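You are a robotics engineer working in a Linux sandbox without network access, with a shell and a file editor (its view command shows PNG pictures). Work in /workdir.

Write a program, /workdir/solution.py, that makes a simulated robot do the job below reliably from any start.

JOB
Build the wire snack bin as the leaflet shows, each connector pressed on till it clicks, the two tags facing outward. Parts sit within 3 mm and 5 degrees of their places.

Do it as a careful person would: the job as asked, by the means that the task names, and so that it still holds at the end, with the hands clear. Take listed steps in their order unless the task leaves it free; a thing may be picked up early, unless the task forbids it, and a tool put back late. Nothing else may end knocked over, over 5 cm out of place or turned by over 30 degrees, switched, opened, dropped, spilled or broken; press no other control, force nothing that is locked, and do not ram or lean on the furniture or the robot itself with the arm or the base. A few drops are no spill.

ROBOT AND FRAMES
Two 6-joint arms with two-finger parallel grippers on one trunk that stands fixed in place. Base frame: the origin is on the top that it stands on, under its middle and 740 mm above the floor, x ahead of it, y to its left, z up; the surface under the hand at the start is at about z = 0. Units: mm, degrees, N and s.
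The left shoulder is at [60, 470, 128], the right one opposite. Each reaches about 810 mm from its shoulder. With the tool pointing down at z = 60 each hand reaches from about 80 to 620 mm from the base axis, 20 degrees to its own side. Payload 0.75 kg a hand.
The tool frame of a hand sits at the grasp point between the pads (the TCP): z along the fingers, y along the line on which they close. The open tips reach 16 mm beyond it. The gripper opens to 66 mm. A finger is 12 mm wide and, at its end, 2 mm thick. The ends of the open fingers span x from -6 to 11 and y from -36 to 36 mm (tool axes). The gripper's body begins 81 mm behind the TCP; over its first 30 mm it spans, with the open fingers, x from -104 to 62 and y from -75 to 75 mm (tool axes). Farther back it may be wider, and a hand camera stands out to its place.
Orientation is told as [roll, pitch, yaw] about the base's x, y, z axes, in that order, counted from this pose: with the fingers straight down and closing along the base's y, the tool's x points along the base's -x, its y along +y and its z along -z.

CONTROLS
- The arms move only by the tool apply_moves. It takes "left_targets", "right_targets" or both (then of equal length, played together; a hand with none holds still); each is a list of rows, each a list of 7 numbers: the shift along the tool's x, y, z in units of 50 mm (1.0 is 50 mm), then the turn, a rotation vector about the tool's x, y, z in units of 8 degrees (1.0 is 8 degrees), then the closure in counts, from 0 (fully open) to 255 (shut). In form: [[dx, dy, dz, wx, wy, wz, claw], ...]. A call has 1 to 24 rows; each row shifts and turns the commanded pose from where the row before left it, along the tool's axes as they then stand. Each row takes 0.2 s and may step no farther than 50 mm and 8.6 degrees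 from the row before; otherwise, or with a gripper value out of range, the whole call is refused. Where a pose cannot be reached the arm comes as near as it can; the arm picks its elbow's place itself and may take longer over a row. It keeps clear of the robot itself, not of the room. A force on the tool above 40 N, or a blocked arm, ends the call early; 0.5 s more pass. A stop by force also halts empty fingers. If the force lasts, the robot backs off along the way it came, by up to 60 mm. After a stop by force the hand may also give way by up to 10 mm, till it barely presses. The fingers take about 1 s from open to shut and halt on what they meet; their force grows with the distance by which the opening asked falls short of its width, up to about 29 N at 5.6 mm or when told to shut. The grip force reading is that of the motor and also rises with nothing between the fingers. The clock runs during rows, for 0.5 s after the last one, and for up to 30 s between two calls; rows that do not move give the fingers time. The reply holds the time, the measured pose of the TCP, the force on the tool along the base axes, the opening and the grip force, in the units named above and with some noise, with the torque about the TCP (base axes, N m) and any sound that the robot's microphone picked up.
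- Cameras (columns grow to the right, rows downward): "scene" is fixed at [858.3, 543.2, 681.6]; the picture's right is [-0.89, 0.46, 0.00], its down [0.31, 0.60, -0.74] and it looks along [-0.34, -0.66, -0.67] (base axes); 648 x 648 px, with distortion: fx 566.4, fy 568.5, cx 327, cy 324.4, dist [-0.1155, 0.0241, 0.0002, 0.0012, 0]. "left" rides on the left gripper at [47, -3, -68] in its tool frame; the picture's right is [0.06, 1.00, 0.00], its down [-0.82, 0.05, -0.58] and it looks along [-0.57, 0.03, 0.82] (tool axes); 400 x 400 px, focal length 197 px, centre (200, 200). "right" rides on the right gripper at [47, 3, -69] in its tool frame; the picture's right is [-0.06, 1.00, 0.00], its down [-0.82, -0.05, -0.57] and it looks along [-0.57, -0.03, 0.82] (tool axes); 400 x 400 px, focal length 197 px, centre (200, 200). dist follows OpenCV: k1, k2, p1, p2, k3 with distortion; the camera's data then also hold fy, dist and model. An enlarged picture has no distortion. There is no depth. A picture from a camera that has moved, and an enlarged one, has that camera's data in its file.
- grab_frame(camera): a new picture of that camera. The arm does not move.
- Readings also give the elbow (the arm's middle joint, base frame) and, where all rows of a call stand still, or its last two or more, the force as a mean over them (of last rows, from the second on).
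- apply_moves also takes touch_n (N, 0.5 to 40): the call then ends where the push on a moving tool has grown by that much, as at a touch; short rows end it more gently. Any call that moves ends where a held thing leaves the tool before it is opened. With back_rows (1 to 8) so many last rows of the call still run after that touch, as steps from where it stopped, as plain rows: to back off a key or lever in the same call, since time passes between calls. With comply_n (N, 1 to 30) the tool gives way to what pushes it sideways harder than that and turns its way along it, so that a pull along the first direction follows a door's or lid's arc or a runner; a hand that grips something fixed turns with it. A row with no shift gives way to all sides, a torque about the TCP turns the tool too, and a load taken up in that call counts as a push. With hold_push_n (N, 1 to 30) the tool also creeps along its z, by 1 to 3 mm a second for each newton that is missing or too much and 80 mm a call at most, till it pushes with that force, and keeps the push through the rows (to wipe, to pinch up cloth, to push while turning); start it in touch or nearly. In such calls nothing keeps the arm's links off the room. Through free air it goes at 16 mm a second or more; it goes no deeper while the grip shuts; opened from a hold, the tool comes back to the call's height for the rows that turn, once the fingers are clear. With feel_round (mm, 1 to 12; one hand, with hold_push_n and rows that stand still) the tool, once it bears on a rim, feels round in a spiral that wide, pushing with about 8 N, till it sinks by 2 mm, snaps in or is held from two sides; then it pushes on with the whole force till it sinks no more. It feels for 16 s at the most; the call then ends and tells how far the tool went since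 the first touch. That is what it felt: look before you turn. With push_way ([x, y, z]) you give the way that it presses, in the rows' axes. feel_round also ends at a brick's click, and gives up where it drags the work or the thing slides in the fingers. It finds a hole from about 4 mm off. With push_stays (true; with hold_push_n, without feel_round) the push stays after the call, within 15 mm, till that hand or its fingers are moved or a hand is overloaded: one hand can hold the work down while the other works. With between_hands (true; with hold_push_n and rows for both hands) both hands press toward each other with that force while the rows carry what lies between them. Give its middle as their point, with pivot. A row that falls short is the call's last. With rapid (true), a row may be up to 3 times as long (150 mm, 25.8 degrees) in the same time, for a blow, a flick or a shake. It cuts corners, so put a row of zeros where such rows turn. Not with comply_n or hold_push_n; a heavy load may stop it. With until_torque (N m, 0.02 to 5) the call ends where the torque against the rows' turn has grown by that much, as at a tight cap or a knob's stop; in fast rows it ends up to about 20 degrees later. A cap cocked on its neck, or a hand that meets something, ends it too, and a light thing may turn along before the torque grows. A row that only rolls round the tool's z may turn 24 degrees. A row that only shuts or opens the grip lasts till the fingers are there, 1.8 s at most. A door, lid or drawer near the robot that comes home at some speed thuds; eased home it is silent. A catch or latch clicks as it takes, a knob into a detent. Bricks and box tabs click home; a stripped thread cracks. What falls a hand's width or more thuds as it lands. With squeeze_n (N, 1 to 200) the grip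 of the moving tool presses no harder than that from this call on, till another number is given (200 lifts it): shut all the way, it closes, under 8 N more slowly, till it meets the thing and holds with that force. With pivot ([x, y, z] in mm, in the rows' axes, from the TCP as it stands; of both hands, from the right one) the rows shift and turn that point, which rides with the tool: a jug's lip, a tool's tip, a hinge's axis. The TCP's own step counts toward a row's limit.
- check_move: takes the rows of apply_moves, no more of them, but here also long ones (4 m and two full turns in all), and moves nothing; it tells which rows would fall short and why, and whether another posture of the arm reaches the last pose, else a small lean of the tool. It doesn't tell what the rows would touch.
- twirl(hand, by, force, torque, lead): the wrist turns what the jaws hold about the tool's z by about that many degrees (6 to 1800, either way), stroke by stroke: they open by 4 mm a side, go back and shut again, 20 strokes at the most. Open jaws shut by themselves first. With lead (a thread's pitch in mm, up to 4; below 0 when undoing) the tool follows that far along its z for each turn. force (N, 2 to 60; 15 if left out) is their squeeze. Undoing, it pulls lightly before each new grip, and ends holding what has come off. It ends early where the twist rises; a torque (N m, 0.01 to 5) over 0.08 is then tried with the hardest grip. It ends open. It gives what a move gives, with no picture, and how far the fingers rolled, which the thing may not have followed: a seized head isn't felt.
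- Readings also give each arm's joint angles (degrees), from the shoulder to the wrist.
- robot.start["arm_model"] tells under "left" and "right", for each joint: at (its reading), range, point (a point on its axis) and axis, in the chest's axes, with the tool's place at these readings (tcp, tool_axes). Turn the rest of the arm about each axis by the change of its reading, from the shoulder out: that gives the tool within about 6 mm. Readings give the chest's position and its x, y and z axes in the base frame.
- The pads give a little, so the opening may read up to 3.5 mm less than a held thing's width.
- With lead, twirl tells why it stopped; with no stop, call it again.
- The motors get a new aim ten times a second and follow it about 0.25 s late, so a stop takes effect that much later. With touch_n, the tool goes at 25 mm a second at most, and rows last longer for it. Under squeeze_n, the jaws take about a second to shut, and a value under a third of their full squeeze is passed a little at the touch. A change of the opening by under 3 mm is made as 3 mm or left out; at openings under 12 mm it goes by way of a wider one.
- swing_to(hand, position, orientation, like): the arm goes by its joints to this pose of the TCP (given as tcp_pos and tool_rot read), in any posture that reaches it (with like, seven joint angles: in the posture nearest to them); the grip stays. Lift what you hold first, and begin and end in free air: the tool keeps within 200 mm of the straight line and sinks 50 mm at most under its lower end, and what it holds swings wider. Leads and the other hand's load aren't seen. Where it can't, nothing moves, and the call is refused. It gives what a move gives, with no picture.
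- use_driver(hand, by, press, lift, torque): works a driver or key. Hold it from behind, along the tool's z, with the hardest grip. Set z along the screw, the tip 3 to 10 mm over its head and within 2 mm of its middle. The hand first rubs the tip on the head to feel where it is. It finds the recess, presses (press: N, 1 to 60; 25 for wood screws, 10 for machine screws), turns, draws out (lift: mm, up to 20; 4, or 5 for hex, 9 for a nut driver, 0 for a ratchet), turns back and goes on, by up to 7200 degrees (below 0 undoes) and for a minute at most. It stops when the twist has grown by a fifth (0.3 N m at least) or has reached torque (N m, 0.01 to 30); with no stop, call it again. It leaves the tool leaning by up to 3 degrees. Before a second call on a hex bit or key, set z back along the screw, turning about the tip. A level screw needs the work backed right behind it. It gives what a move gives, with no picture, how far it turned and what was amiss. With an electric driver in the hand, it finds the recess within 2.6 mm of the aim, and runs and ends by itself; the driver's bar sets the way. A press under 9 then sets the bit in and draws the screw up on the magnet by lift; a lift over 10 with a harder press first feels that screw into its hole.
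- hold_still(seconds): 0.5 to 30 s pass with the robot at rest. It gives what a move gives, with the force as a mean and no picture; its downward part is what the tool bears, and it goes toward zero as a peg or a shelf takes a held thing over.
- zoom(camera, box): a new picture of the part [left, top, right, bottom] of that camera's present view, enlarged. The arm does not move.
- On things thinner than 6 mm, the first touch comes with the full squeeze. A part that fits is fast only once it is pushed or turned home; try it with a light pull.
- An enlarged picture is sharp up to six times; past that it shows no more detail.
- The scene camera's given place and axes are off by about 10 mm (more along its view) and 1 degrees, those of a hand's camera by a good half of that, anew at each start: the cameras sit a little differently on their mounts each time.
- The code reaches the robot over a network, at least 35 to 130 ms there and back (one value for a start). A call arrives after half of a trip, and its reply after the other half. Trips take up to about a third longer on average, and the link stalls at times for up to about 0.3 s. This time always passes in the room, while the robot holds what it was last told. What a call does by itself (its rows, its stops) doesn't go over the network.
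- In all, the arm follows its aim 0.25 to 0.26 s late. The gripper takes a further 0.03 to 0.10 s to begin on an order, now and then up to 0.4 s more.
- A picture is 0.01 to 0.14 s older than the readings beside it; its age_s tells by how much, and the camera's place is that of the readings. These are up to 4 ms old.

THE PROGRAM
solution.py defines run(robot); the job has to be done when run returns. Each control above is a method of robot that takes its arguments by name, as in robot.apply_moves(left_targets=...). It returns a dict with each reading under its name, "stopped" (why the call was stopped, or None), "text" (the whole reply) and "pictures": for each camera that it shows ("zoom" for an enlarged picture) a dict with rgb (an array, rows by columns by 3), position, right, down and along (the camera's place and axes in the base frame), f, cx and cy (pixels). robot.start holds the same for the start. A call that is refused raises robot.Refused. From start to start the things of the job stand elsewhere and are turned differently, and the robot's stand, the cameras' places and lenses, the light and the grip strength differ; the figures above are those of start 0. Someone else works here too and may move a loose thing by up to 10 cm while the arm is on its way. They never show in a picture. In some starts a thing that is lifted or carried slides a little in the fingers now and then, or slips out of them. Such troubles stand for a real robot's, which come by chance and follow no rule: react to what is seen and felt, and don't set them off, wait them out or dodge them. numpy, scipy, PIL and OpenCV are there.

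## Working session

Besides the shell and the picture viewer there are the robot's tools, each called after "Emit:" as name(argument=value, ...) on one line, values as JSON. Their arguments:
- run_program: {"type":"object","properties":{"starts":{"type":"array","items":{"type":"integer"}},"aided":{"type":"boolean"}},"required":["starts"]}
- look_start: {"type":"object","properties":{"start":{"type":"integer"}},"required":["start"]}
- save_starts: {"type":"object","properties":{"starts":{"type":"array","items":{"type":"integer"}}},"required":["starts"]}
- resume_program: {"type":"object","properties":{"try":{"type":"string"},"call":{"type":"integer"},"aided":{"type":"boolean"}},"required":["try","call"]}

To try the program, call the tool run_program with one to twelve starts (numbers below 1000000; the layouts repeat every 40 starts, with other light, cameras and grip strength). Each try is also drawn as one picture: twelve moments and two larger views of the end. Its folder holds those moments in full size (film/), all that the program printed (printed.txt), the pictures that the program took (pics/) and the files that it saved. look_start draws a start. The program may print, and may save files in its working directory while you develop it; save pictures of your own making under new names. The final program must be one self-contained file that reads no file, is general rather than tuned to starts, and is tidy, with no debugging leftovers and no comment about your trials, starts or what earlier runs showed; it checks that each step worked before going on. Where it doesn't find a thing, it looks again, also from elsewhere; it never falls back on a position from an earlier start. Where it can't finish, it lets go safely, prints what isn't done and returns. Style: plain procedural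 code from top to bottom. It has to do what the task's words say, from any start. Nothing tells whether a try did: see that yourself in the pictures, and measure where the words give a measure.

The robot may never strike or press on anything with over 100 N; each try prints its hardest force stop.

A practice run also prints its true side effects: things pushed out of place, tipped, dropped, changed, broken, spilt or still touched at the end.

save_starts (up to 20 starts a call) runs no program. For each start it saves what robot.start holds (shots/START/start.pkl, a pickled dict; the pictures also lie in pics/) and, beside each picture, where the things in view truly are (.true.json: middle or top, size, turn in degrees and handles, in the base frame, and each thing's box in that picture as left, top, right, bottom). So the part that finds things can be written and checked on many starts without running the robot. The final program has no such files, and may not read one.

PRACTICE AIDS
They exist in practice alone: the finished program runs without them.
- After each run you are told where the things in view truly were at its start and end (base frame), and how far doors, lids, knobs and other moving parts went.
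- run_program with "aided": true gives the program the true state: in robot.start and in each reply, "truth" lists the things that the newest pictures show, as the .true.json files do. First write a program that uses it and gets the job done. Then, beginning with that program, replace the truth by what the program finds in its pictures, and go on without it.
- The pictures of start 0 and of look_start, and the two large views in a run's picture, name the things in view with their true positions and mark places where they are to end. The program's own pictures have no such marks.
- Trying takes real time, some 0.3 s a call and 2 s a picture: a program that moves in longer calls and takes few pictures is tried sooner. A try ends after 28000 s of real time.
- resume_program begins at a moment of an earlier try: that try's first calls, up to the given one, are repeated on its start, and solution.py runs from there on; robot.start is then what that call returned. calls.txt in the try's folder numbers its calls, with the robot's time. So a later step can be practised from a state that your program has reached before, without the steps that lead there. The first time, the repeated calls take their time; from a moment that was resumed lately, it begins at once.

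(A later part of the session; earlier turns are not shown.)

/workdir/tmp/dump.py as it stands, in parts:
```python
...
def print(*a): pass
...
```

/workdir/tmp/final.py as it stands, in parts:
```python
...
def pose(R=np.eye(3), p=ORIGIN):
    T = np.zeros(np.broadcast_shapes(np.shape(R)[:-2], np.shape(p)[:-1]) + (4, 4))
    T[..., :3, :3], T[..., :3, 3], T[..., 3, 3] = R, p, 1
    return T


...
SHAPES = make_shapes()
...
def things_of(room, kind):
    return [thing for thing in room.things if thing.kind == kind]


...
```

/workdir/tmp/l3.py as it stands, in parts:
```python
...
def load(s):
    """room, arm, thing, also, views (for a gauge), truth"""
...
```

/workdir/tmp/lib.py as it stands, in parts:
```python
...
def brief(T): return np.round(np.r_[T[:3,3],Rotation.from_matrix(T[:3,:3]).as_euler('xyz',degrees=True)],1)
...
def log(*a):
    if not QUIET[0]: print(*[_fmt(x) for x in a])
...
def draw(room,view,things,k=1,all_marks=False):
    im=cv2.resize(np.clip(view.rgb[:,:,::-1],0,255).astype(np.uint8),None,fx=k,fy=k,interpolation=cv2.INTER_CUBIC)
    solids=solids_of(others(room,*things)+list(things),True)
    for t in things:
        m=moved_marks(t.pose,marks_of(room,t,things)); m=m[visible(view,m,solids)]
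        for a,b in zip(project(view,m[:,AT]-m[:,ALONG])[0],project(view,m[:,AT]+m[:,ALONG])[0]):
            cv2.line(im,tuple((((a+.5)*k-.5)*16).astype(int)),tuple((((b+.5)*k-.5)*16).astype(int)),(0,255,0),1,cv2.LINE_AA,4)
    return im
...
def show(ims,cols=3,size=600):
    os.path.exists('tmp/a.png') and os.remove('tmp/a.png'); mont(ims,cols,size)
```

```bash
cd /workdir && cat src/d_see.py && cat src/e_path.py
```

```text
# ------------------------------------------------------------------ pictures

WORK_MIDDLE, WORK_HALF = np.array([480.0, 30.0, 0.0]), np.array([260.0, 540.0])  # the table within reach
TURNS = 12  # directions in which lines are looked for
DARK = math.log(55 + 12)  # a wire does not show against anything darker
RESTING = (15, 15, 0.6, 0.2, 0.2, 8)  # doubt (mm, degrees) about the pose of a thing that stands on the table
IN_RACK, LOOSE = (2, 2, 1, 2, 1, 1), (8, 8, 8, 6, 6, 6)


def eye_of(room, camera):
    return room.scene_pose if camera == "scene" else room.arms[camera].tool @ room.arms[camera].mount


def new_view(room, camera, picture):
    """A picture with its camera's true pose, and the robot as it stood in it."""
    rgb = cv2.GaussianBlur(picture["rgb"].astype(np.float32), (0, 0), 0.7)
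    T = eye_of(room, camera)
    robot = np.vstack([robot_balls(arm) for arm in room.arms.values()])
    robot = robot[length(robot[:, :3] - T[:3, 3]) > robot[:, 3] + 8]
    view = SimpleNamespace(camera=camera, rgb=rgb, logs=np.log(rgb + 12), gray=np.log(rgb.mean(axis=2) + 12),
                           taken_at=T, pose=T, doubt=np.array([1, 1, 1, 0.1, 0.1, 0.1]) * (2 if camera == "scene" else 1), f=picture["f"],
                           centre=np.array([picture["cx"], picture["cy"]]) - 0.5, size=len(rgb), robot=robot, maps={})
    if camera not in room.white:
        room.white[camera] = table_colour(view)
    view.white = room.white[camera]
    return view


def look(room, camera, middle, half):
    """An enlarged picture of what lies within `half` mm of a point."""
    lens = room.lenses[camera]
    local = carry(inverse(eye_of(room, camera)), middle)
    slope = local[:2] / max(local[2], 1)
    size, bend = len(lens["rgb"]), 1 + lens.get("dist", [0])[0] * min(slope @ slope, 1)
    reach = round(np.clip(lens["f"] * half * (1 + slope @ slope) / length(local), size / 12 + 0.5, size / 2 - 1))
    x, y = np.clip([lens["cx"], lens["cy"]] + lens["f"] * slope * bend, reach, size - reach).round().astype(int).tolist()
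    reply = room.robot.zoom(camera=camera, box=[x - reach, y - reach, x + reach, y + reach])
    return new_view(room, camera, reply["pictures"]["zoom"])


def table_colour(view):
    """The colour in which this camera shows the white table."""
    pixels = np.stack(np.meshgrid(*[np.linspace(2, view.size - 3, 50)] * 2), axis=-1)
    on_table = (np.abs(spot_at(view, pixels, 0) - WORK_MIDDLE)[..., :2] < 0.8 * WORK_HALF).all(axis=-1)
    colours = sample(view.rgb, pixels)[on_table | (on_table.sum() < 50)]
    return np.median(colours[colours.min(axis=1) >= np.percentile(colours.min(axis=1), 55)], axis=0)


def project(view, points):
    """Pixels of base-frame points, and how many pixels a mm spans there."""
    local = carry(inverse(view.pose), points)
    scale = view.f / np.maximum(local[..., 2], 1.0)
    return view.centre + local[..., :2] * scale[..., None], scale


def sample(image, pixels):
    return cv2.remap(image, pixels.astype(np.float32), None, cv2.INTER_LINEAR, borderMode=cv2.BORDER_REPLICATE)


def depths(solids, eye, rays, shrink=0.0):
    """How far along each ray from the eye each solid begins; infinite where the ray misses it."""
    poses, halves, is_round = solids
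    halves = halves[:, None] - shrink
    start, ray = carry(inverse(poses), eye)[:, None], rays @ poses[:, :3, :3] + 1e-9
    near, far = (-np.sign(ray) * halves - start) / ray, (np.sign(ray) * halves - start) / ray
    start, ray = start[is_round, :, :2], ray[is_round, :, :2]
    a, b = (ray ** 2).sum(-1), (ray * start).sum(-1)
    root = np.sqrt(np.maximum(b * b - a * ((start ** 2).sum(-1) - halves[is_round, :, 0] ** 2), 0))
    near[is_round, :, :2], far[is_round, :, :2] = ((-b - root) / a)[..., None], ((-b + root) / a)[..., None]
    near = np.maximum(np.maximum(near[..., 0], near[..., 1]), np.maximum(near[..., 2], 0))
    return np.where(near + 1e-3 < np.minimum(np.minimum(far[..., 0], far[..., 1]), far[..., 2]), near, np.inf)


def free_sight(eye, rays, solids, balls):
    """How far the eye sees along each ray before a solid or a ball is in the way."""
    to_ball = balls[:, :3] - eye
    ahead = to_ball @ rays.T
    grazed = (ahead > 0) & ((to_ball ** 2).sum(-1)[:, None] - ahead ** 2 < (balls[:, 3:] + 1.5) ** 2)
    return np.minimum(depths(solids, eye, rays, 0.6).min(axis=0), np.where(grazed, ahead, np.inf).min(axis=0))


def in_sight(eye, points, solids, balls):
    return free_sight(eye, unit(points - eye), solids, balls) > length(points - eye) - 1.5


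def rays_through(view, pixels):
    local = np.concatenate([(pixels - view.centre) / view.f, np.ones(pixels.shape[:-1] + (1,))], axis=-1)
    return unit(local) @ view.pose[:3, :3].T


def spot_at(view, pixels, height):
    """Where the rays through the pixels come down to that height."""
    rays = rays_through(view, pixels)
    return view.pose[:3, 3] + rays * ((height - view.pose[2, 3]) / np.minimum(rays[..., 2], -1e-3))[..., None]


def facing(eye, marks):
    """Which marks face the eye; marks of an outline count only where they are one."""
    toward = unit(eye[..., None, :] - marks[:, AT])
    a, b = (marks[:, FACE_A] * toward).sum(-1), (marks[:, FACE_B] * toward).sum(-1)
    flat = (marks[:, FACE_A] == marks[:, FACE_B]).all(axis=1)
    edge = np.where(marks[:, OUTLINE] > 0, a * b < 0, np.maximum(a, b) > np.where(flat, 0.3, 0.05))
    return (edge | (marks[:, RADIUS] > 0)) & (np.abs((marks[:, ALONG] * toward).sum(-1)) < 0.95)


def visible(view, marks, solids):
    pixels, _ = project(view, marks[:, AT])
    eye = view.pose[:3, 3]
    shown = facing(eye, marks) & (pixels > 4).all(axis=1) & (pixels < view.size - 5).all(axis=1)
    shown &= (marks[:, AT] - eye) @ view.pose[:3, 2] > 25
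    if shown.any():
        shown[shown] = in_sight(eye, marks[shown, AT], solids, view.robot)
    return shown


def wire_picture(view, wires):
    """For each pixel that a wire covers, how many pixels a mm spans on the nearest one."""
    stops = wires[:, None, :3] + np.linspace(0, 1, 6)[:, None] * (wires[:, None, 3:6] - wires[:, None, :3])
    pieces = np.stack([stops[:, :-1], stops[:, 1:]], axis=2).reshape(-1, 2, 3)
    ends, scale = project(view, pieces)
    aside = unit(ends[:, 1] - ends[:, 0])[:, None, ::-1] * [1, -1] * (np.repeat(wires[:, 6], 5)[:, None] * scale)[..., None]
    corners = np.concatenate([ends + aside, (ends - aside)[:, ::-1]], axis=1)
    shown = (scale.max(axis=1) < view.f / 20) & (corners.max(axis=1) > 0).all(axis=1) & (corners.min(axis=1) < view.size).all(axis=1)
    picture = np.zeros((view.size, view.size), np.float32)
    for piece in sorted(np.flatnonzero(shown), key=lambda piece: scale[piece, 0]):
        cv2.fillConvexPoly(picture, (16 * corners[piece]).astype(np.int32), float(scale[piece].mean()), shift=4)
    return picture


def lines_at(view, marks):
    """The marks in a picture: pixels, pixels for a mm, directions along, directions across (outward at an edge)."""
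    pixels, scale = project(view, marks[:, AT])
    along = unit(project(view, marks[:, AT] + marks[:, ALONG])[0] - pixels)
    across = along[:, ::-1] * [1, -1]
    outward = project(view, marks[:, AT] + marks[:, FACE_A] + marks[:, FACE_B])[0] - pixels
    return pixels, scale, along, across * np.where((across * outward).sum(1) < 0, -1, 1)[:, None]


def open_sides(view, marks, wires, reach):
    """On which sides a mark could show: no other wire is in front of it or within the reach of the search, and
    beside a wire it is light enough. An edge minds only the wires in front."""
    pixels, scale, _, across = lines_at(view, marks)
    away = (marks[:, RADIUS] * scale + 1.6)[:, None] + np.outer(0.6 * reach * scale, np.linspace(0, 1, 5))
    spots = np.round(pixels[:, None] + np.multiply.outer([-1, 1], away[..., None] * across[:, None])).reshape(-1, 5, 2)
    covered, light = (sample(image, spots).reshape(2, -1, 5).max(axis=2) for image in (wires, view.gray))
    in_front = sample(wires, np.round(pixels[None]))[0] * (view.f / scale - 14) < view.f
    return np.where(marks[:, RADIUS] > 0, (covered == 0) & (light > DARK) & in_front, (covered <= 0.97 * scale).all(axis=0))


def tint(view, word):
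    """How much each pixel has the colour of that tag, in light or shade; above 0.5 it is the tag's."""
    if word not in view.maps:
        red, green, blue = np.moveaxis(np.log(view.rgb / view.white + 0.03), 2, 0)
        if word == "sweet":
            strength = np.minimum(red - green, 0.8 * (red - green) + 1.3 * (blue - green)) - 0.2
        else:
            strength = green - blue - 1.3 * np.abs(red - green) - 0.24
        view.maps[word] = np.clip(0.5 + strength / 0.24, 0, 1).astype(np.float32)
    return view.maps[word]


def measure(view, marks, sides, reach, word):
    """Looks across each mark for its wire or edge. Gives the pixels found, the directions across and which count."""
    pixels, scale, along, across = lines_at(view, marks)
    shares = np.linspace(-1, 1, 25)
    span = np.maximum(reach * scale, 1.5)[:, None]
    gap = np.maximum(np.maximum(0.2 * scale, 0.8)[:, None], span / 12)

    def rise(image, offset):
        line = pixels[:, None] + across[:, None] * (span * shares + offset)[..., None]
        beside, step = (along * np.maximum(0.6 * scale, 1)[:, None])[:, None], (across * gap)[:, None]
        return sum(sample(image, line + k * beside + step) - sample(image, line + k * beside - step)
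                   for k in (-1, 0, 1)) / 3

    if word:
        strength = np.maximum(-rise(tint(view, word), 0), 0) / 3
    else:
        half = np.maximum(marks[:, RADIUS] * scale, 1.0)[:, None]
        flanks = np.maximum([-rise(view.gray, -half), rise(view.gray, half)], 0)
        dark = np.sqrt(np.where(sides[..., None], flanks, flanks[::-1]).prod(axis=0))
        strength = np.where(marks[:, RADIUS, None] > 0, dark, length(rise(view.logs, 0)) / 1.7)
    best = np.argmax(np.sqrt(strength) * np.exp(-0.4 * shares ** 2), axis=1)
    rows, peak = np.arange(len(best)), np.clip(best, 1, len(shares) - 2)
    for _ in range(3):
        peak = np.clip(peak + np.argmax([strength[rows, peak + k] for k in (-1, 0, 1)], axis=0) - 1, 1, len(shares) - 2)
    before, top, after = (strength[rows, peak + k] for k in (-1, 0, 1))
    fraction = np.clip(0.5 * (before - after) / np.minimum(before - 2 * top + after, -1e-9), -1, 1)
    found = pixels + across * span * (shares[peak] + fraction / 12)[:, None]
    return found, across, (top > 0.045) & (top >= before) & (top >= after)


def marks_of(room, thing, apart_from=()):
    """The marks of a thing and of the grids fitted to it, in its own frame."""
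    parts = [part for part in others(room, *apart_from) if part.base is thing and part.kind == "grid"]
    return np.vstack([thing.shape.marks] + [moved_marks(inverse(thing.pose) @ part.pose, part.shape.marks)
                                            for part in parts])


def observe(room, views, things, marks, reach):
    """What each view shows of each thing's marks."""
    scene = others(room, *things) + list(things)
    solids = solids_of(scene, opaque_only=True)
    wires = np.vstack([moved_wires(thing.pose, thing.shape.wires) for thing in scene])
    sightings = []
    for v, view in enumerate(views):
        covered = wire_picture(view, wires)
        for t, thing in enumerate(things):
            placed = moved_marks(thing.pose, marks[t])
            shown = np.flatnonzero(visible(view, placed, solids))
            sides = open_sides(view, placed[shown], covered, reach) if len(shown) else np.zeros((2, 0), bool)
            shown, sides = shown[sides.any(axis=0)], sides[:, sides.any(axis=0)]
            if len(shown):
                found, across, counts = measure(view, placed[shown], sides, reach, thing.word)
                sightings.append(SimpleNamespace(view=v, thing=t, points=marks[t][shown, AT], found=found,
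                                                 across=across, counts=counts))
    return sightings


def fit(room, views, things, doubts, reaches=(4, 2, 1)):
    """Moves the things, and the cameras as far as their poses are in doubt, till the marks lie on what the
    views show. The first camera counts the most. Gives for each thing how many marks show and which share fits."""
    marks = [marks_of(room, thing, things) for thing in things]
    doubts = [*doubts, 0.2 * views[0].doubt] + [view.doubt for view in views[1:]]
    stiffness = ((np.array(doubts) * TO_RADIANS) ** -2).ravel()
    first_poses = [thing.pose for thing in things]
    steps = np.array([np.zeros(6)] * len(things) + [step_of(inverse(view.taken_at) @ view.pose) for view in views])
    for reach in reaches:
        sightings = observe(room, views, things, marks, reach)
        for _ in range(4):
            H, b = np.diag(stiffness), -stiffness * steps.ravel()
            for seen in sightings:
                view, M = views[seen.view], inverse(views[seen.view].pose) @ things[seen.thing].pose
                local = carry(M, seen.points)
                scale = view.f / local[:, 2]
                error = ((seen.found - view.centre - local[:, :2] * scale[:, None]) * seen.across).sum(1)
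                pull = np.c_[seen.across, -(seen.across * local[:, :2]).sum(1) / local[:, 2]] * scale[:, None]
                own = pull @ M[:3, :3]
                J = np.c_[own, np.cross(seen.points, own), -pull, -np.cross(local, pull)]
                weight = seen.counts / (1 + (error / np.maximum(0.45 * reach * scale, 0.6)) ** 2) ** 2
                weight /= np.maximum(0.4, 0.3 * scale) ** 2
                at = np.r_[6 * seen.thing + np.arange(6), 6 * (len(things) + seen.view) + np.arange(6)]
                H[np.ix_(at, at)] += J.T @ (J * weight[:, None])
                b[at] += J.T @ (weight * error)
                seen.fits = seen.counts & (np.abs(error) < np.maximum(0.55 * scale, 0.7))
            steps += np.linalg.solve(H, b).reshape(-1, 6)
            for t, thing in sorted(enumerate(things), key=lambda pair: pair[1].base is not None):
                move_thing(room, thing, first_poses[t] @ nudge(steps[t]))
            for view, step in zip(views, steps[len(things):]):
                view.pose = view.taken_at @ nudge(step)
    fits = [np.concatenate([[]] + [seen.fits for seen in sightings if seen.thing == t]) for t in range(len(things))]
    return [(len(each), each.sum() / max(len(each), 1)) for each in fits]


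# ------------------------------------------------------------------ searching a picture


def line_maps(view, wires, scale):
    """For each direction, how strongly a dark wire (or else an edge) runs through or near each pixel."""
    key = (wires, round(2 * math.log2(scale)))
    if key not in view.maps:
        blur = max((1.2 if wires else 0.7) * scale, 0.6)
        image = cv2.GaussianBlur(view.gray if wires else view.logs, (0, 0), blur)
        orders = ((2, 0), (1, 1), (0, 2)) if wires else ((1, 0), (0, 1))
        slopes = [cv2.Sobel(image, cv2.CV_32F, *order) for order in orders]
        power = []
        for angle in np.arange(TURNS) * math.pi / TURNS:
            x, y = -math.sin(angle), math.cos(angle)
            if wires:
                power.append((x * x * slopes[0] + 2 * x * y * slopes[1] + y * y * slopes[2]) * (blur ** 2 + 1) / 0.5)
            else:
                power.append(np.sqrt(cv2.transform((x * slopes[0] + y * slopes[1]) ** 2, np.ones((1, 3))))
                             * math.hypot(blur, 1) / 1.6)
        maps = []
        for k in range(TURNS):
            lines = np.clip(power[k] - np.abs(power[k - TURNS // 2]), 0, 1)
            lines = cv2.GaussianBlur(lines, (0, 0), max(scale, 0.7))
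            maps.append((lines - 0.7 * cv2.blur(lines, (int(20 * scale) | 1,) * 2)).astype(np.float16))
        view.maps[key] = np.pad(np.array(maps)[:, 1:-1, 1:-1], ((0, 0), (1, 1), (1, 1)))
    return view.maps[key]


def map_cells(view, points, directions):
    """Direction, row and column under which the maps list lines through the points."""
    pixels, _ = project(view, points)
    ways = np.round(bearing(project(view, points + directions)[0] - pixels) * TURNS / 180).astype(int) % TURNS
    columns, rows = np.moveaxis(np.clip(np.round(pixels), 0, view.size - 1).astype(int), -1, 0)
    return ways, rows, columns


def line_strength(view, maps, points, directions):
    return maps[map_cells(view, points, directions)].astype(np.float32)


def best_pose(room, views, thing, poses):
    """The one among nearby poses at which the thing's marks meet the most lines."""
    solids, marks = solids_of(others(room, thing), opaque_only=True), thing.shape.marks
    total = np.zeros(len(poses))
    for view in views:
        eye = view.pose[:3, 3]
        shown = facing(carry(inverse(poses), eye), marks) & in_sight(eye, carry(thing.pose, marks[:, AT]), solids, view.robot)
        maps = line_maps(view, thing.kind == "grid", project(view, thing.pose[:3, 3])[1])
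        directions = marks[:, ALONG] @ np.swapaxes(poses[:, :3, :3], 1, 2)
        total += (line_strength(view, maps, carry(poses, marks[:, AT]), directions) * shown).sum(axis=1)
    return poses[np.argmax(total)]


def align(room, views, thing, reach=9.0):
    """Slides each picture till the thing's marks meet the most lines."""
    marks = moved_marks(thing.pose, marks_of(room, thing))
    x, y = every(*[np.arange(-reach, reach + 0.1, 0.75)] * 2)
    for view in views:
        shown = marks[visible(view, marks, solids_of(room.things, opaque_only=True))]
        slides, total = np.c_[x, y] @ view.pose[:3, :2].T, np.zeros(len(x))
        for wires in set(shown[:, RADIUS] > 0):
            some = shown[(shown[:, RADIUS] > 0) == wires]
            maps = line_maps(view, wires, np.median(project(view, some[:, AT])[1]))
            total += line_strength(view, maps, some[:, AT] - slides[:, None], some[:, ALONG]).sum(axis=1)
        view.pose = pose(p=slides[np.argmax((total + 1) * (1 - 0.012 * np.hypot(x, y)))]) @ view.pose


def locate(room, views, thing, doubt=RESTING):
    """Finds a thing that is a few millimetres from where it is thought to be, in the first camera's frame."""
    align(room, views, thing)
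    return fit(room, views, [thing], [doubt], (3, 2, 1.2))[0]


def sweep(view, marks, stances, middle, half, step, count, mask=None):
    """Slides the marks, in each of the given stances, over a part of the table; gives the best poses.
    With a mask, only poses count whose middle shows within it."""
    cells = np.ceil(np.array(half) / step).astype(int)
    pad = math.ceil(length(marks[:, AT]).max() / step) + 1
    x, y = (middle[i] + step * np.arange(-cells[i] - pad, cells[i] + pad + 1) for i in range(2))
    table = np.stack([*np.meshgrid(x, y, indexing="ij"), np.zeros((len(x), len(y)))], axis=-1)
    scale = project(view, np.array([middle[0], middle[1], 0]))[1]
    layers, scores, spots = {}, [], table[pad:-pad, pad:-pad]
    for stance in stances:
        placed = moved_marks(stance, marks)
        placed = placed[facing(view.pose[:3, 3] - [middle[0], middle[1], 0], placed)]
        heights = np.round(placed[:, 2] / step).astype(int)
        ways = np.round(placed[:, ALONG] * np.where(placed[:, ALONG] @ [1, 0.01, 3] < 0, -4, 4)[:, None]).astype(int)
        total = np.zeros(2 * cells + 1, np.float32)
        for (i, k), height, way, radius in zip(np.round(placed[:, :2] / step).astype(int) + pad, heights, ways,
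                                               placed[:, RADIUS]):
            key = (bool(radius > 0), height, *way)
            if key not in layers:
                layers[key] = line_strength(view, line_maps(view, key[0], scale), table + height * step * EZ, way / 4)
            total += layers[key][i:i + total.shape[0], k:k + total.shape[1]]
        if mask is not None:
            total *= sample(mask, project(view, spots + stance[:3, 3])[0])
        scores.append(total / max(len(placed), 1))
    scores, found = np.array(scores), []
    for _ in range(count):
        stance, i, k = np.unravel_index(np.argmax(scores), scores.shape)
        found.append(shift(*spots[i, k]) @ stances[stance])
        scores[:, length(spots - spots[i, k]) < 8 * step] = -1
    return found

# ------------------------------------------------------------------ ways through the air


def other_arm(room, arm):
    return room.arms["left" if arm.side == "right" else "right"]


def bulk(arm):
    """The hand and what it holds, as balls in the tool frame."""
    if arm.held is None:
        return hand_balls(max(arm.width, arm.opening))
    return np.vstack([hand_balls(arm.width), moved_balls(arm.grip, arm.held.shape.balls)])


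def robot_balls(arm):
    return arm_balls(arm.side, arm.q, hand_balls(arm.width))


def gap_between(balls, theirs):
    """The gap between each of the balls and the nearest of `theirs`."""
    gap = (cdist(balls.reshape(-1, 4)[:, :3], theirs[:, :3]) - theirs[:, 3]).min(axis=1)
    return gap.reshape(balls.shape[:-1]) - balls[..., 3]


def clearance(room, arm, q, hand, leave_out=(), with_other_arm=True):
    """The least gap between the arm, at each of the joint angles q, and everything else."""
    balls = arm_balls(arm.side, q, hand)
    gap = gaps(solids_of(others(room, arm.held, *leave_out)), balls)
    if with_other_arm:
        gap = np.minimum(gap, gap_between(balls, robot_balls(other_arm(room, arm))))
    return gap.min(axis=-1)


def lifted(side, q):
    """q itself and postures above it or nearer to the shoulder, to be passed on the way."""
    T = forward(side, q)
    inward = unit((SHOULDER[side] - T[:3, 3]) * [1, 1, 0])
    steps = [up * EZ + back * inward for up, back in ((50, 0), (40, 60), (130, 0), (130, 80))]
    options = np.vstack([joints_for(side, pose(p=steps) @ T, q), q + np.outer([15, 32], [0, -1, 0.3, 0, 0, 0])])
    return [q] + list(options[np.isfinite(posture_cost(options))])


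def spare_room(room, arm, route, hand):
    """By how much the route keeps the distance that is asked of it, and its least gap."""
    path = [route[0]]
    for a, b in zip(route, route[1:]):
        path += list(np.linspace(a, b, 2 + int(np.abs(b - a) @ [10, 10, 8, 4, 4, 2.5] / 14))[1:])
    path = np.array(path)
    gap = clearance(room, arm, path, hand)
    gone = np.r_[0, np.cumsum(length(np.diff(forward(arm.side, path)[:, :3, 3], axis=0)))]
    asked = np.minimum(np.minimum(gap[0] + 0.2 * gone, gap[-1] + 0.2 * (gone[-1] - gone)) - 3, room.margin)
    return (gap - asked).min(), gap.min() - min(gap[0], gap[-1], 12)


def travel(room, arm, goal, opening=0.0):
    """Takes the arm to the joint angles `goal`, clear of everything; it arrives with the fingers that far open."""
    arm.opening = min(arm.opening, opening)
    hand, start = bulk(arm), arm.q
    if np.isnan(goal).any() or clearance(room, arm, goal, hand) < -1.5:
        raise Setback(f"there is no room for the {arm.side} arm")
    routes = [[start, a, b, goal] for a in lifted(arm.side, start) for b in lifted(arm.side, goal)]
    routes.sort(key=lambda route: (np.abs(np.diff(route, axis=0)) @ [1, 1, 1, 0.2, 0.2, 0.1]).sum())
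    for _ in range(120):
        route = routes[room.chance.integers(len(routes))][:4]
        share = room.chance.uniform(0.1, 0.9, 6)
        detour = route[1] + share * (route[2] - route[1]) + room.chance.normal(0, [12, 12, 12, 25, 20, 30])
        routes.append([start, route[1], np.clip(detour, JOINT_LOW, JOINT_HIGH), route[-1 if len(route) < 4 else 2], goal])
    best = (-10.0, None)
    for route in routes:
        spare, least = spare_room(room, arm, route, hand)
        if spare > best[0] and least > -3.5:
            best = (spare, route)
        if best[0] >= 0:
            break
    if best[1] is None:
        raise Setback(f"there is no free way for the {arm.side} arm")
    route = [q for q, before in zip(best[1][1:], best[1]) if np.abs(q - before).max() > 1e-6]
    log("travel", arm.side, len(route), "spare", best[0], "goal", goal, brief(forward(arm.side, goal)))
    follow(room, arm, route, keep=0)
    if arm.opening < opening and arm.held is None:
        set_fingers(room, arm, opening)


def camera_at(point, heading, slant, roll, distance):
    """A camera that looks at the point from that distance, `slant` from straight down."""
    R = about(2, heading) @ about(1, -np.asarray(slant)) @ np.array([-EY, -EX, -EZ]).T @ about(2, roll)
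    return pose(R @ about(0, -12), point - R[..., 2] * np.asarray(distance)[..., None])


def viewpoints(room, arm, point, near, far, count=900):
    """Joint angles, in free air and well away from the other arm, from which the hand's camera faces the point."""
    heading, slant, roll, distance = room.chance.uniform([-100, 10, -130, near], [100, 68, 130, far], (count, 4)).T
    eyes = camera_at(point, bearing(point - SHOULDER[arm.side]) + heading, slant, roll, distance)
    q, hand = joints_for(arm.side, eyes @ inverse(arm.mount)), hand_balls(FULL_OPENING)
    q = q[posture_cost(q) < 1.5][:300]
    if len(q):
        aloof = gap_between(arm_balls(arm.side, q, hand), robot_balls(other_arm(room, arm))).min(axis=1) > 80
        gap = clearance(room, arm, q, hand, with_other_arm=False)
        q = q[aloof & (gap > np.clip(gap.max() - 10, 15, room.margin + 5))]
    return q


def park(room, arm):
    """Takes the arm to its own side, from where its camera sees the middle of the table."""
    place = np.array([350, -500 * SIGN[arm.side], 290])
    goal = joints_for(arm.side, tool_pose(place, 68 * SIGN[arm.side], 40))
    if np.abs(arm.q - goal).max() > 4:
        travel(room, arm, goal, FULL_OPENING)
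        resync(room, arm)
```

```bash
cd /workdir && cat tmp/lib.py && cat tmp/t20.py && cat exp/devlog.py && cat exp/e13.py && cat build.sh
```

```text
import pickle,sys,glob,json,time,os
sys.path.insert(0,'/workdir/tmp'); from mont import mont
for _f in sorted(glob.glob('/workdir/src/*.py')): exec(compile(open(_f).read(),_f,'exec'))
np.set_printoptions(precision=1,suppress=True,linewidth=200)
def brief(T): return np.round(np.r_[T[:3,3],Rotation.from_matrix(T[:3,:3]).as_euler('xyz',degrees=True)],1)
def _fmt(x):
    if isinstance(x, np.ndarray): return np.round(x, 1).tolist() if x.dtype.kind == 'f' else x.tolist()
    if isinstance(x, (float, np.floating)): return round(float(x), 2)
    if isinstance(x, (list, tuple)): return [_fmt(y) for y in x]
    return x
QUIET=[False]
def log(*a):
    if not QUIET[0]: print(*[_fmt(x) for x in a])
def load_pic(f):
    j=json.load(open(f[:-4]+'.json')); j['rgb']=cv2.imread(f)[:,:,::-1].copy(); return j
def load_run(run):
    L=pickle.load(open(run+'/log.pkl','rb'))
    files=sorted(glob.glob(run+'/pics/*.png'),key=lambda f:int(f.split('/')[-1].split('_')[0]))
    idx=[i for i,l in enumerate(L) if i and l[2]['pictures']]
    return L,dict(zip(idx,files[len(files)-len(idx):]))
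def fake_room(start):
    room=SimpleNamespace(robot=None,arms={s:new_arm(start,s) for s in SIDES},clicks=0,things=[],scene_pose=camera_pose(start['pictures']['scene']),white={},chance=np.random.default_rng(0),margin=22,lenses=start['pictures'])
    take_in(room,start); return room
def grep_log(t):
    pass
def draw(room,view,things,k=1,all_marks=False):
    im=cv2.resize(np.clip(view.rgb[:,:,::-1],0,255).astype(np.uint8),None,fx=k,fy=k,interpolation=cv2.INTER_CUBIC)
    solids=solids_of(others(room,*things)+list(things),True)
    for t in things:
        m=moved_marks(t.pose,marks_of(room,t,things)); m=m[visible(view,m,solids)]
        for a,b in zip(project(view,m[:,AT]-m[:,ALONG])[0],project(view,m[:,AT]+m[:,ALONG])[0]):
            cv2.line(im,tuple((((a+.5)*k-.5)*16).astype(int)),tuple((((b+.5)*k-.5)*16).astype(int)),(0,255,0),1,cv2.LINE_AA,4)
    return im
import warnings; warnings.simplefilter('ignore')
def true_of(t): return ''
def checkpoint(room,name=''): pass
class Replay:
    class Refused(Exception): pass
    def __init__(s,run,at):
        s.L,s.files=load_run(run); s.at=at; s.start=s.L[0][2]
        for l in open(run+'/log.txt'):
            if '  TEXT ' in l: s.L[int(l[1:l.index('|')])][2]['text']=l
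        for c in s.start['pictures']: s.start['pictures'][c]['rgb']=np.zeros((648 if c=='scene' else 400,)*2+(3,),np.uint8)
    def __getattr__(s,name):
        def call(**k):
            if s.at+1>=len(s.L) or s.L[s.at+1][0]!=name: raise EOFError(f'{s.at+1}: {name}')
            s.at+=1; r=s.L[s.at][2]
            for c in r['pictures']: r['pictures'][c]['rgb']=cv2.imread(s.files[s.at])[:,:,::-1].copy()
            return r
        return call
def room_at(run,n):
    """The room of the last checkpoint up to call n, with a replaying robot."""
    run='runs/'+run; f=[f for f in sorted(glob.glob(run+'/room_*.pkl')) if int(f[-8:-4])<=n][-1]
    room=SimpleNamespace(**pickle.load(open(f,'rb'))); room.robot=Replay(run,int(f[-8:-4])); room.lenses=room.robot.start['pictures']; room.grasps={}; room.failed=getattr(room,"failed",[])
    for t in room.things: t.shape=SHAPES[t.kind]
    return room
def views_at(room,first,last):
    """Replays the readings up to these calls and gives their pictures as views."""
    R=room.robot; out=[]
    for i in range(R.at+1,last+1):
        name,k,r=R.L[i]
        if name=='zoom':
            if i>=first: R.at=i-1; out.append(new_view(room,k['camera'],R.zoom()['pictures']['zoom']))
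        elif 'left_tcp_pos' in r: take_in(room,r)
    R.at=last; return out
def draw_fit(room,views,things,reach=1.2,size=600):
    ims=[]; S=observe(room,views,things,[marks_of(room,t,things) for t in things],reach)
    for v,view in enumerate(views):
        k=size/view.size; im=cv2.resize(np.clip(view.rgb[:,:,::-1],0,255).astype(np.uint8),(size,size),interpolation=cv2.INTER_CUBIC)
        for s in S:
            if s.view==v:
                px,sc=project(view,carry(things[s.thing].pose,s.points)); err=((s.found-px)*s.across).sum(1); ok=s.counts&(np.abs(err)<np.maximum(.55*sc,.7))
                for p,o in zip(px,ok): cv2.circle(im,tuple((((p+.5)*k-.5)*16).astype(int)),24,(0,255,0) if o else (0,0,255),-1,cv2.LINE_AA,4)
        ims.append(im)
    return ims
def show(ims,cols=3,size=600):
    os.path.exists('tmp/a.png') and os.remove('tmp/a.png'); mont(ims,cols,size)
exec(open('tmp/lib.py').read())
ims=[]
for run,n in (('031_start87',31),('031_start83',11),('031_start123',11),('031_start86',42),('031_start81',11),('031_start93',11)):
    room=room_at(run,50 if n>30 else 13); R=room.robot; R.at=0
    v=views_at(room,n,n)[0]
    lf=things_of(room,'leaflet')[0]; print(run,brief(lf.pose),v.size)
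    ims.append(draw(room,v,[lf]))
show(ims,3,648)

# ---- development logging
import pickle, time as _time, os as _os, traceback as _tb, base64 as _b64
LOG = []
_logf = open('log.txt', 'w')
_t0 = _time.time()
def _fmt(x):
    if isinstance(x, np.ndarray): return np.round(x, 1).tolist() if x.dtype.kind == 'f' else x.tolist()
    if isinstance(x, (float, np.floating)): return round(float(x), 2)
    if isinstance(x, (list, tuple)): return [_fmt(y) for y in x]
    return x
def log(*a):
    print(f'[{len(LOG)-1}|{_time.time()-_t0:.0f}|{_time.process_time():.0f}]', *[_fmt(x) for x in a], file=_logf, flush=True)
def brief(T):
    return np.round(np.r_[T[:3, 3], Rotation.from_matrix(T[:3, :3]).as_euler('xyz', degrees=True)], 1)
class Logged:
    def __init__(self, robot):
        self.r = robot; self.start = robot.start; self.Refused = robot.Refused
        LOG.append(('start', {}, self.strip(robot.start)))
    def strip(self, r):
        d = {k: v for k, v in r.items() if k not in ('pictures', 'text')}
        d['text'] = ''
        d['pictures'] = {c: {k: v for k, v in p.items() if k != 'rgb'} for c, p in r.get('pictures', {}).items()}
        return d
    def __getattr__(self, name):
        f = getattr(self.r, name)
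        def call(**k):
            try: r = f(**k)
            except self.Refused as e:
                log('REFUSED', name, str(e)); raise
            LOG.append((name, k, self.strip(r)))
            if name not in ('zoom', 'grab_frame'):
                x = [l for l in r['text'].split('\n') if l and not l.startswith(('time', 'left_', 'right_', 'chest', 'hardest press', 'left joints allow', 'right joints allow'))]
                if x: log('  TEXT', name, x)
            return r
        return call
def save_log():
    pickle.dump(LOG, open('log.pkl', 'wb'))
def checkpoint(room, name=''):
    """Saves the room, so that a try can be resumed from here."""
    d = {k: v for k, v in vars(room).items() if k not in ('robot', 'lenses', 'grasps')}
    shapes = [t.shape for t in room.things]
    for t in room.things: t.shape = None
    pickle.dump(d, open(f'room_{len(LOG)-1:04d}.pkl', 'wb'))
    for t, s in zip(room.things, shapes): t.shape = s
    log('CHECKPOINT', name)
def true_of(thing):
    """The truth nearest to a thing, from the newest picture (aided runs only)."""
    for l in LOG[::-1]:
        if l[2].get('truth') and l[2]['pictures']:
            ts = [t for t in l[2]['truth'] if thing.kind in t['name']]
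            if not ts: return None
            t = min(ts, key=lambda t: np.linalg.norm(t['centre'] - thing.pose[:3, 3]))
            return ['off', thing.pose[:3, 3] - t['centre'], 'yaw', bearing(thing.pose[:3, 0]), t['yaw'], 'tilt', np.degrees(np.arccos(min(1, thing.pose[2, 2]))), t['tilt']]
def restored(robot):
    import zlib
    room = SimpleNamespace(**pickle.loads(zlib.decompress(_b64.b64decode(SAVED))))
    room.robot, room.grasps = Logged(robot), {}; room.failed = getattr(room, "failed", [])
    for t in room.things: t.shape = SHAPES[t.kind]
    room.lenses = {c: room.robot.grab_frame(camera=c)['pictures'][c] for c in ('scene', 'left', 'right')}
    LOG[0][2]['pictures'] = {c: {k: v for k, v in p.items() if k != 'rgb'} for c, p in room.lenses.items()}
    checkpoint(room, 'calibrated (restored)')
    return room

def run(robot):
    try:
        room = restored(robot) if SAVED else new_room(Logged(robot))
        if SAVED and room.unrest: take_stock(room)
        work(room)
        finish(room)
        log("END", [(s.kind, s.word) for s in open_seats(room)])
    except Exception:
        log(_tb.format_exc())
    finally:
        save_log()
#!/bin/bash
# usage: build.sh EXP [RUN CALL]   (with RUN and CALL: embeds that checkpoint for resume_program)
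cat src/*.py exp/devlog.py > solution.py
if [ -n "$2" ]; then python3 - "$2" "$3" >> solution.py <<'P'
import sys,base64,zlib,pickle
d=pickle.load(open(f'runs/{sys.argv[1]}/room_{int(sys.argv[2]):04d}.pkl','rb')); d.pop('grasps',None)
print('SAVED = %r'%base64.b64encode(zlib.compress(pickle.dumps(d))).decode())
P
else echo "SAVED = None" >> solution.py; fi
cat exp/$1.py >> solution.py
python3 -c "import ast;ast.parse(open('solution.py').read())"
```

```bash
cd /workdir && ls shots | tr '\n' ' '; python3 - <<'P'
import json,glob
for f in sorted(glob.glob('shots/*/pics/*scene*.true.json'))[:3]:
    j=json.load(open(f))
    T=j if isinstance(j,list) else j.get('things',j)
    print(f,[t['name'] for t in T][:30])
    for t in T:
        if 'leaf' in t['name'] or 'instr' in t['name']: print(t)
P
cat src/j_main.py
```

```text
0 1 10 11 12 13 14 15 16 17 18 19 2 3 4 5 6 7 8 9 shots/0/pics/000_scene.true.json ['wire bin floor', 'wire grid', 'wire grid', 'wire grid', 'wire grid', 'wire grid', 'wire grid', 'wire grid', 'sweet tag', 'salty tag', 'slotted connector', 'slotted connector', 'slotted connector', 'slotted connector', 'slotted connector', 'slotted connector']
shots/1/pics/000_scene.true.json ['wire bin floor', 'wire grid', 'wire grid', 'wire grid', 'wire grid', 'wire grid', 'wire grid', 'wire grid', 'sweet tag', 'salty tag', 'slotted connector', 'slotted connector', 'slotted connector', 'slotted connector', 'slotted connector', 'slotted connector']
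shots/10/pics/000_scene.true.json ['wire bin floor', 'wire grid', 'wire grid', 'wire grid', 'wire grid', 'wire grid', 'wire grid', 'wire grid', 'sweet tag', 'salty tag', 'slotted connector', 'slotted connector', 'slotted connector', 'slotted connector', 'slotted connector', 'slotted connector']

# ------------------------------------------------------------------ after a setback


def back_away(room, arm):
    """Takes the hand out of whatever it was doing: upward with a load, else along its fingers."""
    if arm.held is not None and arm.width < EMPTY:
        forget(room, arm.held)
        arm.held = None
    if clearance(room, arm, arm.q, bulk(arm)) < 15:
        relax(room, arm)
        if arm.held is not None:
            glide(room, arm, shift(z=LIFT) @ arm.tool)
        else:
            let_go(room, arm, arm.opening or min(arm.width + 14, FULL_OPENING))


def set_aside(room, arm):
    """Lowers what the hand holds onto a free part of the table till it touches, and lets go."""
    thing, load = arm.held, bulk(arm)
    x, y, tilt = every(range(300, 580, 20), range(-460, 470, 20), (5, 25, 45))
    spots = np.c_[x, y, 0 * x]
    tools = tool_pose(spots, bearing(spots - SHOULDER[arm.side]), tilt)
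    tools[:, 2, 3] = LIFT - (carry(tools, load[:, :3])[..., 2] - load[:, 3]).min(axis=1)
    q = joints_for(arm.side, tools)
    space = gaps(solids_of(others(room, thing)), np.c_[carry(tools, arm.grip[:3, 3])[:, :2], 0 * x + 10, 0 * x], 110, False)
    cost = posture_cost(q) + (110 - space) / 15 + np.abs(y) / 400 + room.chance.uniform(0, room.unrest, len(x))
    best = np.argsort(cost)[:min(np.isfinite(cost).sum(), 40)]
    park(room, other_arm(room, arm))
    travel(room, arm, q[best[np.argmin(cost[best] + crowding(clearance(room, arm, q[best], load) / 4))]])
    ease_to(room, arm, shift(z=-LIFT - 15) @ arm.tool, -EZ, step=4, limit=4)
    let_go(room, arm, min(arm.width + 20, FULL_OPENING))
    forget(room, thing)


def find_again(room, thing, enough):
    """Looks for a big thing round its last place; gives how far it has moved."""
    known = thing.pose
    try:
        find_big(room, thing, bearing(known[:3, 0]) + np.arange(-60, 61, 2), known[:3, 3], (130, 130), enough)
    except Setback:
        move_thing(room, thing, known)
        raise
    return sum(apart(known, thing.pose))


def shows(room, views, thing):
    """Whether the views show a loose part where it was."""
    if thing.kind == "tag":
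        return tag_scores(room, views, thing, thing.pose[None])[0] > 0.5
    known = thing.pose
    if thing.base is room.rack:
        locate(room, views, room.rack)
        shown, share = fit(room, views, [thing], [IN_RACK], (3, 2, 1.2))[0]
    else:
        shown, share = locate(room, views, thing, AT_REST[thing.kind])
    log("  there?", thing.kind, shown, share, brief(thing.pose))
    if thing.base is None or not fits(thing, shown, share):
        thing.pose = known
    return fits(thing, shown, share)


def is_there(room, thing):
    """What the scene camera does not show gets a second look from close by."""
    middle, half = thing.pose[:3, 3], SPAN[thing.kind]
    return (shows(room, [look(room, "scene", middle, half)], thing)
            or shows(room, views_of(room, go_and_see(room, thing), middle, half), thing))


def park_both(room):
    for arm in sorted(room.arms.values(), key=lambda arm: arm.held is not None):
        park(room, arm)


def look_over(room):
    """Checks the parts on the bin that no connector locks yet, and sets leaning grids upright."""
    locks = [part.pose[:3, 3] for part in room.things if part.clicked]
    parts = [part for part in room.things if part.seat
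             and (part.kind == "tag" or all(length(lock - part.pose[:3, 3]) > 90 for lock in locks))]
    park_both(room)
    check_seated(room, parts, room.arms["left"], 170)
    for part in 3 * parts if all(seat.kind != "grid" for seat in open_seats(room)) else ():
        if part.kind == "grid" and off_seat(room, part, part.seat)[1] > 1.3:
            straighten(room, part)


def take_stock(room):
    """Clears the view, and finds out where everything is now."""
    for arm in sorted(room.arms.values(), key=lambda arm: arm.held is not None):
        back_away(room, arm)
    park_both(room)
    if find_again(room, room.floor, 0.65) > 12:
        room.floor_placed = False
    racked = [thing for thing in room.things if thing.base is room.rack]
    for grid in racked:
        grid.pose = min(room.rack.pose @ RACK_SLOTS, key=lambda slot: apart(slot, grid.pose)[0])
    if racked:
        find_again(room, room.rack, 0.62)
    find_again(room, things_of(room, "board")[0], 0.2)
    for arm in room.arms.values():
        if arm.held is not None and room.unrest > 2:
            set_aside(room, arm)
    look_over(room)
    for thing in list(room.things):
        if thing.kind in PARTS and thing.seat is None and holder_of(room, thing) is None and not is_there(room, thing):
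            forget(room, thing)
    find_parts(room)


# ------------------------------------------------------------------ the job


def place_floor(room):
    """Settles where the bin is built and which side is its front."""
    goal, flip = place_for_floor(room)
    if sum(apart(goal, room.floor.pose)) > 1:
        slide_floor(room, goal)
        find_again(room, room.floor, 0.65)
    room.floor.pose = room.floor.pose @ flip
    board = things_of(room, "board")[0].pose[:3, 3]
    room.seats = sorted(room.seats, key=lambda seat: (seat.stage, -length(carry(room.floor.pose, seat.place[:3, 3]) - board)))
    room.floor_placed = True


def open_seats(room):
    parts = [part_on(room, seat) for seat in room.seats]
    return [seat for seat, part in zip(room.seats, parts) if part is None or (part.kind == "connector" and not part.clicked)]


def choose_part(room, seat):
    """The part in a hand, else the one that is easiest to pick up; a fallen grid goes before those in the rack."""
    spare = [thing for thing in things_of(room, seat.kind) if thing.word == seat.word and not thing.clicked
             and (thing.seat is None or thing.kind == "connector")]
    for arm in room.arms.values():
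        if any(arm.held is thing for thing in spare):
            return arm.held
        if arm.held is not None:
            set_aside(room, arm)
    if not spare or (seat.kind == "grid" and missing(room, "grid") and room.unrest < 1):
        raise Setback(f"a {seat.kind} is not to be found")
    return min(spare, key=lambda thing: 10 * (thing.base is room.rack)
               + best_hold(room, grasps_for(room, seat.kind), [thing.pose], LIFT, [thing])[0])


def fill(room, seat):
    """A connector that will not click after several presses is taken off and set on anew."""
    part = part_on(room, seat)
    if part is None or part.presses >= 3:
        part = part or choose_part(room, seat)
        part.presses = 0
        bring(room, part, seat)
    if seat.kind == "connector":
        part.presses += 1
        press_home(room, part)


def prepare(room):
    room.things, room.margin = [], 45.0
    survey(room)
    checkpoint(room, "surveyed")
    calibrate(room)
    room.margin = 22.0
    find_parts(room)
    room.prepared = True
    checkpoint(room, "calibrated")


def build(room):
    """Fills the open seats in the leaflet's order; one that gives much trouble is put off within its step."""
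    if not room.floor_placed:
        place_floor(room)
    while open_seats(room):
        due = [seat for seat in open_seats(room) if seat.stage == open_seats(room)[0].stage]
        seat = due[-1 if room.unrest > 3.5 else 0]
        fill(room, seat)
        room.unrest, room.failed = 0.0, []
        if all(later.stage > seat.stage for later in open_seats(room)):
            look_over(room)
        checkpoint(room, seat.kind)


def work(room):
    """Goes on after each setback, choosing its grasps more freely, till the bin stands or nothing helps."""
    for attempt in range(40):
        try:
            if not room.prepared:
                prepare(room)
            elif attempt:
                take_stock(room)
            build(room)
            return True
        except Exception as setback:
            log("SETBACK", setback, "" if isinstance(setback, Setback) else _tb.format_exc())
            print(f"Setback: {setback}.")
            room.unrest += 0.6
            checkpoint(room, "setback")
            if room.unrest > 5.5:
                break
    return False


def finish(room):
    """Leaves the hands empty and clear."""
    for arm in sorted(room.arms.values(), key=lambda arm: arm.held is not None):
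        for _ in range(4):
            try:
                back_away(room, arm)
                if arm.held is not None:
                    set_aside(room, arm)
                park(room, arm)
                break
            except Exception as setback:
                log("SETBACK", setback, "" if isinstance(setback, Setback) else _tb.format_exc())
                print(f"Setback: {setback}.")
                room.unrest += 1


def run(robot):
    room = new_room(robot)
    done = work(room)
    finish(room)
    print("The bin is built." if done else "The bin is not finished, or its last check failed.")
    for seat in open_seats(room):
        print(f"Not done: a {seat.kind} of the leaflet's step {seat.stage}.")
```

```bash
cd /workdir && cat > tmp/t30.py <<'P'
exec(open('tmp/lib.py').read())
D=pickle.load(open('tmp/leaf.pkl','rb'))
def fix(room,view):
    for t in room.things: t.shape=SHAPES[t.kind]
    view.rgb=view.rgb.astype(np.float32); view.logs=np.log(view.rgb+12); view.gray=np.log(view.rgb.mean(axis=2)+12); view.maps={}
    return room,view
if __name__=='__main__':
    ims=[]
    for run,room,view in D:
        lf=[t for t in room.things if t.kind=='leaflet'][0]
        print(run,view.camera,view.size,brief(lf.pose),'eye',view.pose[:3,3].round())
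    for i in (0,7,14,21,28,35):
        run,room,view=D[i]; fix(room,view)
        ims.append(draw(room,view,things_of(room,'leaflet')))
    show(ims,3,648)
P
python3 tmp/t30.py
```

```text
027_start0 scene 648 [311.7 -44.2  -3.4   0.1   0.5  12.4] eye [856. 536. 685.]
027_start1 scene 648 [298.1 -94.3   4.5   0.2  -0.7  -7.5] eye [ 739.   38. 1063.]
027_start10 scene 648 [346.7 -37.4   5.6   0.5  -1.2   0.6] eye [863. 173. 948.]
027_start11 scene 648 [259.    3.1  -6.7   0.2  -0.1  -3. ] eye [681. -95. 984.]
027_start12 scene 648 [294.9  30.2  -5.6   0.   -0.3  -2.8] eye [ 733. -135.  977.]
027_start13 scene 648 [286.4   4.8  -5.9   0.   -0.3   6.4] eye [ 702. -185.  994.]
027_start2 scene 648 [281.2 -17.4  -4.   -0.2  -0.1  -1.3] eye [ 783. -426.  882.]
027_start3 scene 648 [337.3 119.3   4.1  -0.1  -1.   -2.2] eye [ 868.  -58. 1172.]
027_start4 scene 648 [262.8  77.8   2.8   0.   -0.8   1.1] eye [ 753.  -69. 1164.]
027_start5 scene 648 [304.9 106.2   5.5  -0.5  -0.2   9.6] eye [ 921. -198. 1300.]
027_start8 scene 648 [303.2 138.7  -3.5   0.2   0.4  14. ] eye [ 785.  224. 1176.]
027_start9 scene 648 [268.5  89.5   3.9  -0.1  -1.2  -4.4] eye [755. 110. 971.]
028_start0 scene 648 [311.9 -44.   -3.3   0.1   0.5  12.4] eye [856. 536. 685.]
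028_start10 scene 648 [346.7 -37.3   5.6   0.5  -1.2   0.6] eye [863. 172. 948.]
028_start14 scene 648 [343.3 115.7   8.3   0.5   0.1  -1.6] eye [970. 576. 714.]
028_start15 scene 648 [259.3 177.1   4.4  -0.   -0.9  -1.3] eye [ 679.   99. 1030.]
028_start16 scene 648 [337.9 -43.1  -4.3  -0.1   0.3  -0.9] eye [931. 742. 673.]
028_start17 scene 648 [346.9 121.8  -0.9  -0.4  -1.2  -5.1] eye [1093. -216. 1475.]
028_start18 scene 648 [303.8   2.4  -5.8   0.2   0.6  -0.8] eye [ 739.  101. 1007.]
028_start19 scene 648 [290.5  -6.4  -5.    0.2  -0.2  -5.7] eye [ 961. -104. 1324.]
028_start5 scene 648 [304.8 106.1   5.5  -0.5  -0.2   9.6] eye [ 921. -198. 1300.]
028_start6 scene 648 [298.8 210.4   7.3   0.7  -0.3   3. ] eye [ 930.  965. 1416.]
028_start7 scene 648 [291.5  74.5   3.9   0.1  -1.2   1.4] eye [ 713.  215. 1007.]
028_start8 scene 648 [303.  138.6  -3.5   0.3   0.4  14. ] eye [ 785.  224. 1176.]
029_start40 scene 648 [288.4  86.3   8.3   0.7  -0.3  11.5] eye [791. 616. 750.]
029_start45 scene 648 [320.3  80.3  -5.1   0.2   0.5  11.2] eye [704. 331. 995.]
029_start46 scene 648 [286.5  88.1   4.7   0.1  -0.6   2.5] eye [703. 151. 997.]
029_start47 scene 648 [290.4  97.    9.7  -0.5   0.    1.5] eye [1035. -677.  936.]
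029_start48 scene 648 [306.9 139.6  -5.1  -0.1   0.2  14.7] eye [1007.   38. 1496.]
029_start50 scene 648 [361.3 -38.6   2.6   0.4  -1.1   1.6] eye [ 855.   18. 1148.]
029_start54 scene 648 [337.4  21.1   4.9  -0.5  -0.7  -2.3] eye [ 826. -241.  995.]
029_start55 scene 648 [274.3  65.1   4.1   0.   -1.1  -0.2] eye [ 715.  144. 1034.]
029_start56 scene 648 [349.8 -18.1  -5.3   0.2  -0.6  -1.1] eye [ 811.  -66. 1200.]
029_start57 scene 648 [316.6 104.1   5.2  -0.4  -0.4  -4. ] eye [ 787. -202. 1010.]
029_start58 scene 648 [311.9   3.2   4.8   0.5  -0.5  -0.8] eye [ 870.  231. 1315.]
029_start59 scene 648 [307.    0.5  -6.3   0.   -0.5  -6.2] eye [ 926.  -80. 1343.]
030_start41 scene 648 [320.  -92.4  10.2   0.6   0.2  -8.1] eye [1366.  691.  860.]
030_start42 scene 648 [290.7 -34.6  -5.5  -0.1  -0.2  -1.2] eye [ 759.  -47. 1162.]
030_start43 scene 648 [367.5 112.5   2.   -0.2  -1.2  -2.9] eye [ 834.   14. 1203.]
030_start44 scene 648 [265.8  72.3  -5.5  -0.1  -0.4   1.3] eye [ 772.  141. 1136.]
030_start49 scene 648 [271.7 113.6  -5.7   0.1   0.2  -4.9] eye [789.  97. 966.]
030_start51 scene 648 [277.7 -16.6  -5.8  -0.    0.1  -3.3] eye [746.  49. 987.]
030_start52 scene 648 [280.4 100.    5.2  -0.3  -1.4  -0.4] eye [867.  25. 976.]
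030_start53 scene 648 [271.1 -17.3   3.2   0.   -0.8   7.4] eye [ 664.  121. 1041.]
030_start80 scene 648 [268.4 -15.3  12.9  -1.4  -0.1  12.6] eye [1544. -937. 1461.]
030_start85 scene 648 [309.6 100.6   9.4   0.7  -0.1   9.1] eye [710. 721. 786.]
030_start88 scene 648 [324.3 130.3  -4.1   0.3   0.4  15.8] eye [851. 592. 950.]
030_start90 scene 648 [347.8 -47.2   5.   -0.3  -0.4   1.3] eye [ 709. -332.  867.]
031_start123 scene 648 [334.3 121.8   2.2  -0.   -0.8  -4.5] eye [ 967.  219. 1485.]
031_start81 scene 648 [299.8 -93.9  -3.6   0.   -0.   -7.9] eye [ 777.  195. 1035.]
031_start82 scene 648 [284.5  -9.2   4.7  -0.3  -1.   -2. ] eye [762. -88. 982.]
031_start83 scene 648 [335.3  98.4  -5.   -0.3  -0.3  -3.8] eye [ 899.  -61. 1170.]
031_start84 scene 648 [256.   75.5   4.8   0.1  -1.2   1.6] eye [741. 189. 978.]
031_start86 scene 648 [197.5 157.9   0.2  -0.2  -1.1  22.6] eye [ 909. -641.  577.]
031_start87 scene 648 [293.1 180.8   7.1   0.6  -0.4   0.7] eye [690. 672. 831.]
031_start89 scene 648 [272.6  93.8   3.9   0.   -0.9  -4.3] eye [673. 199. 961.]
031_start91 scene 648 [254.5  -2.1   4.4  -0.3  -0.8  -2.6] eye [ 861. -428. 1479.]
031_start92 scene 648 [289.1  20.3   2.4   0.   -1.2  -1.7] eye [ 710.   23. 1025.]
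031_start93 scene 648 [260.2  -3.5  -3.7  -0.    0.5   6.3] eye [826. 755. 620.]
031_start94 scene 648 [350.2  19.3   3.6  -0.3  -1.1  -1. ] eye [ 899.  -83. 1149.]
```

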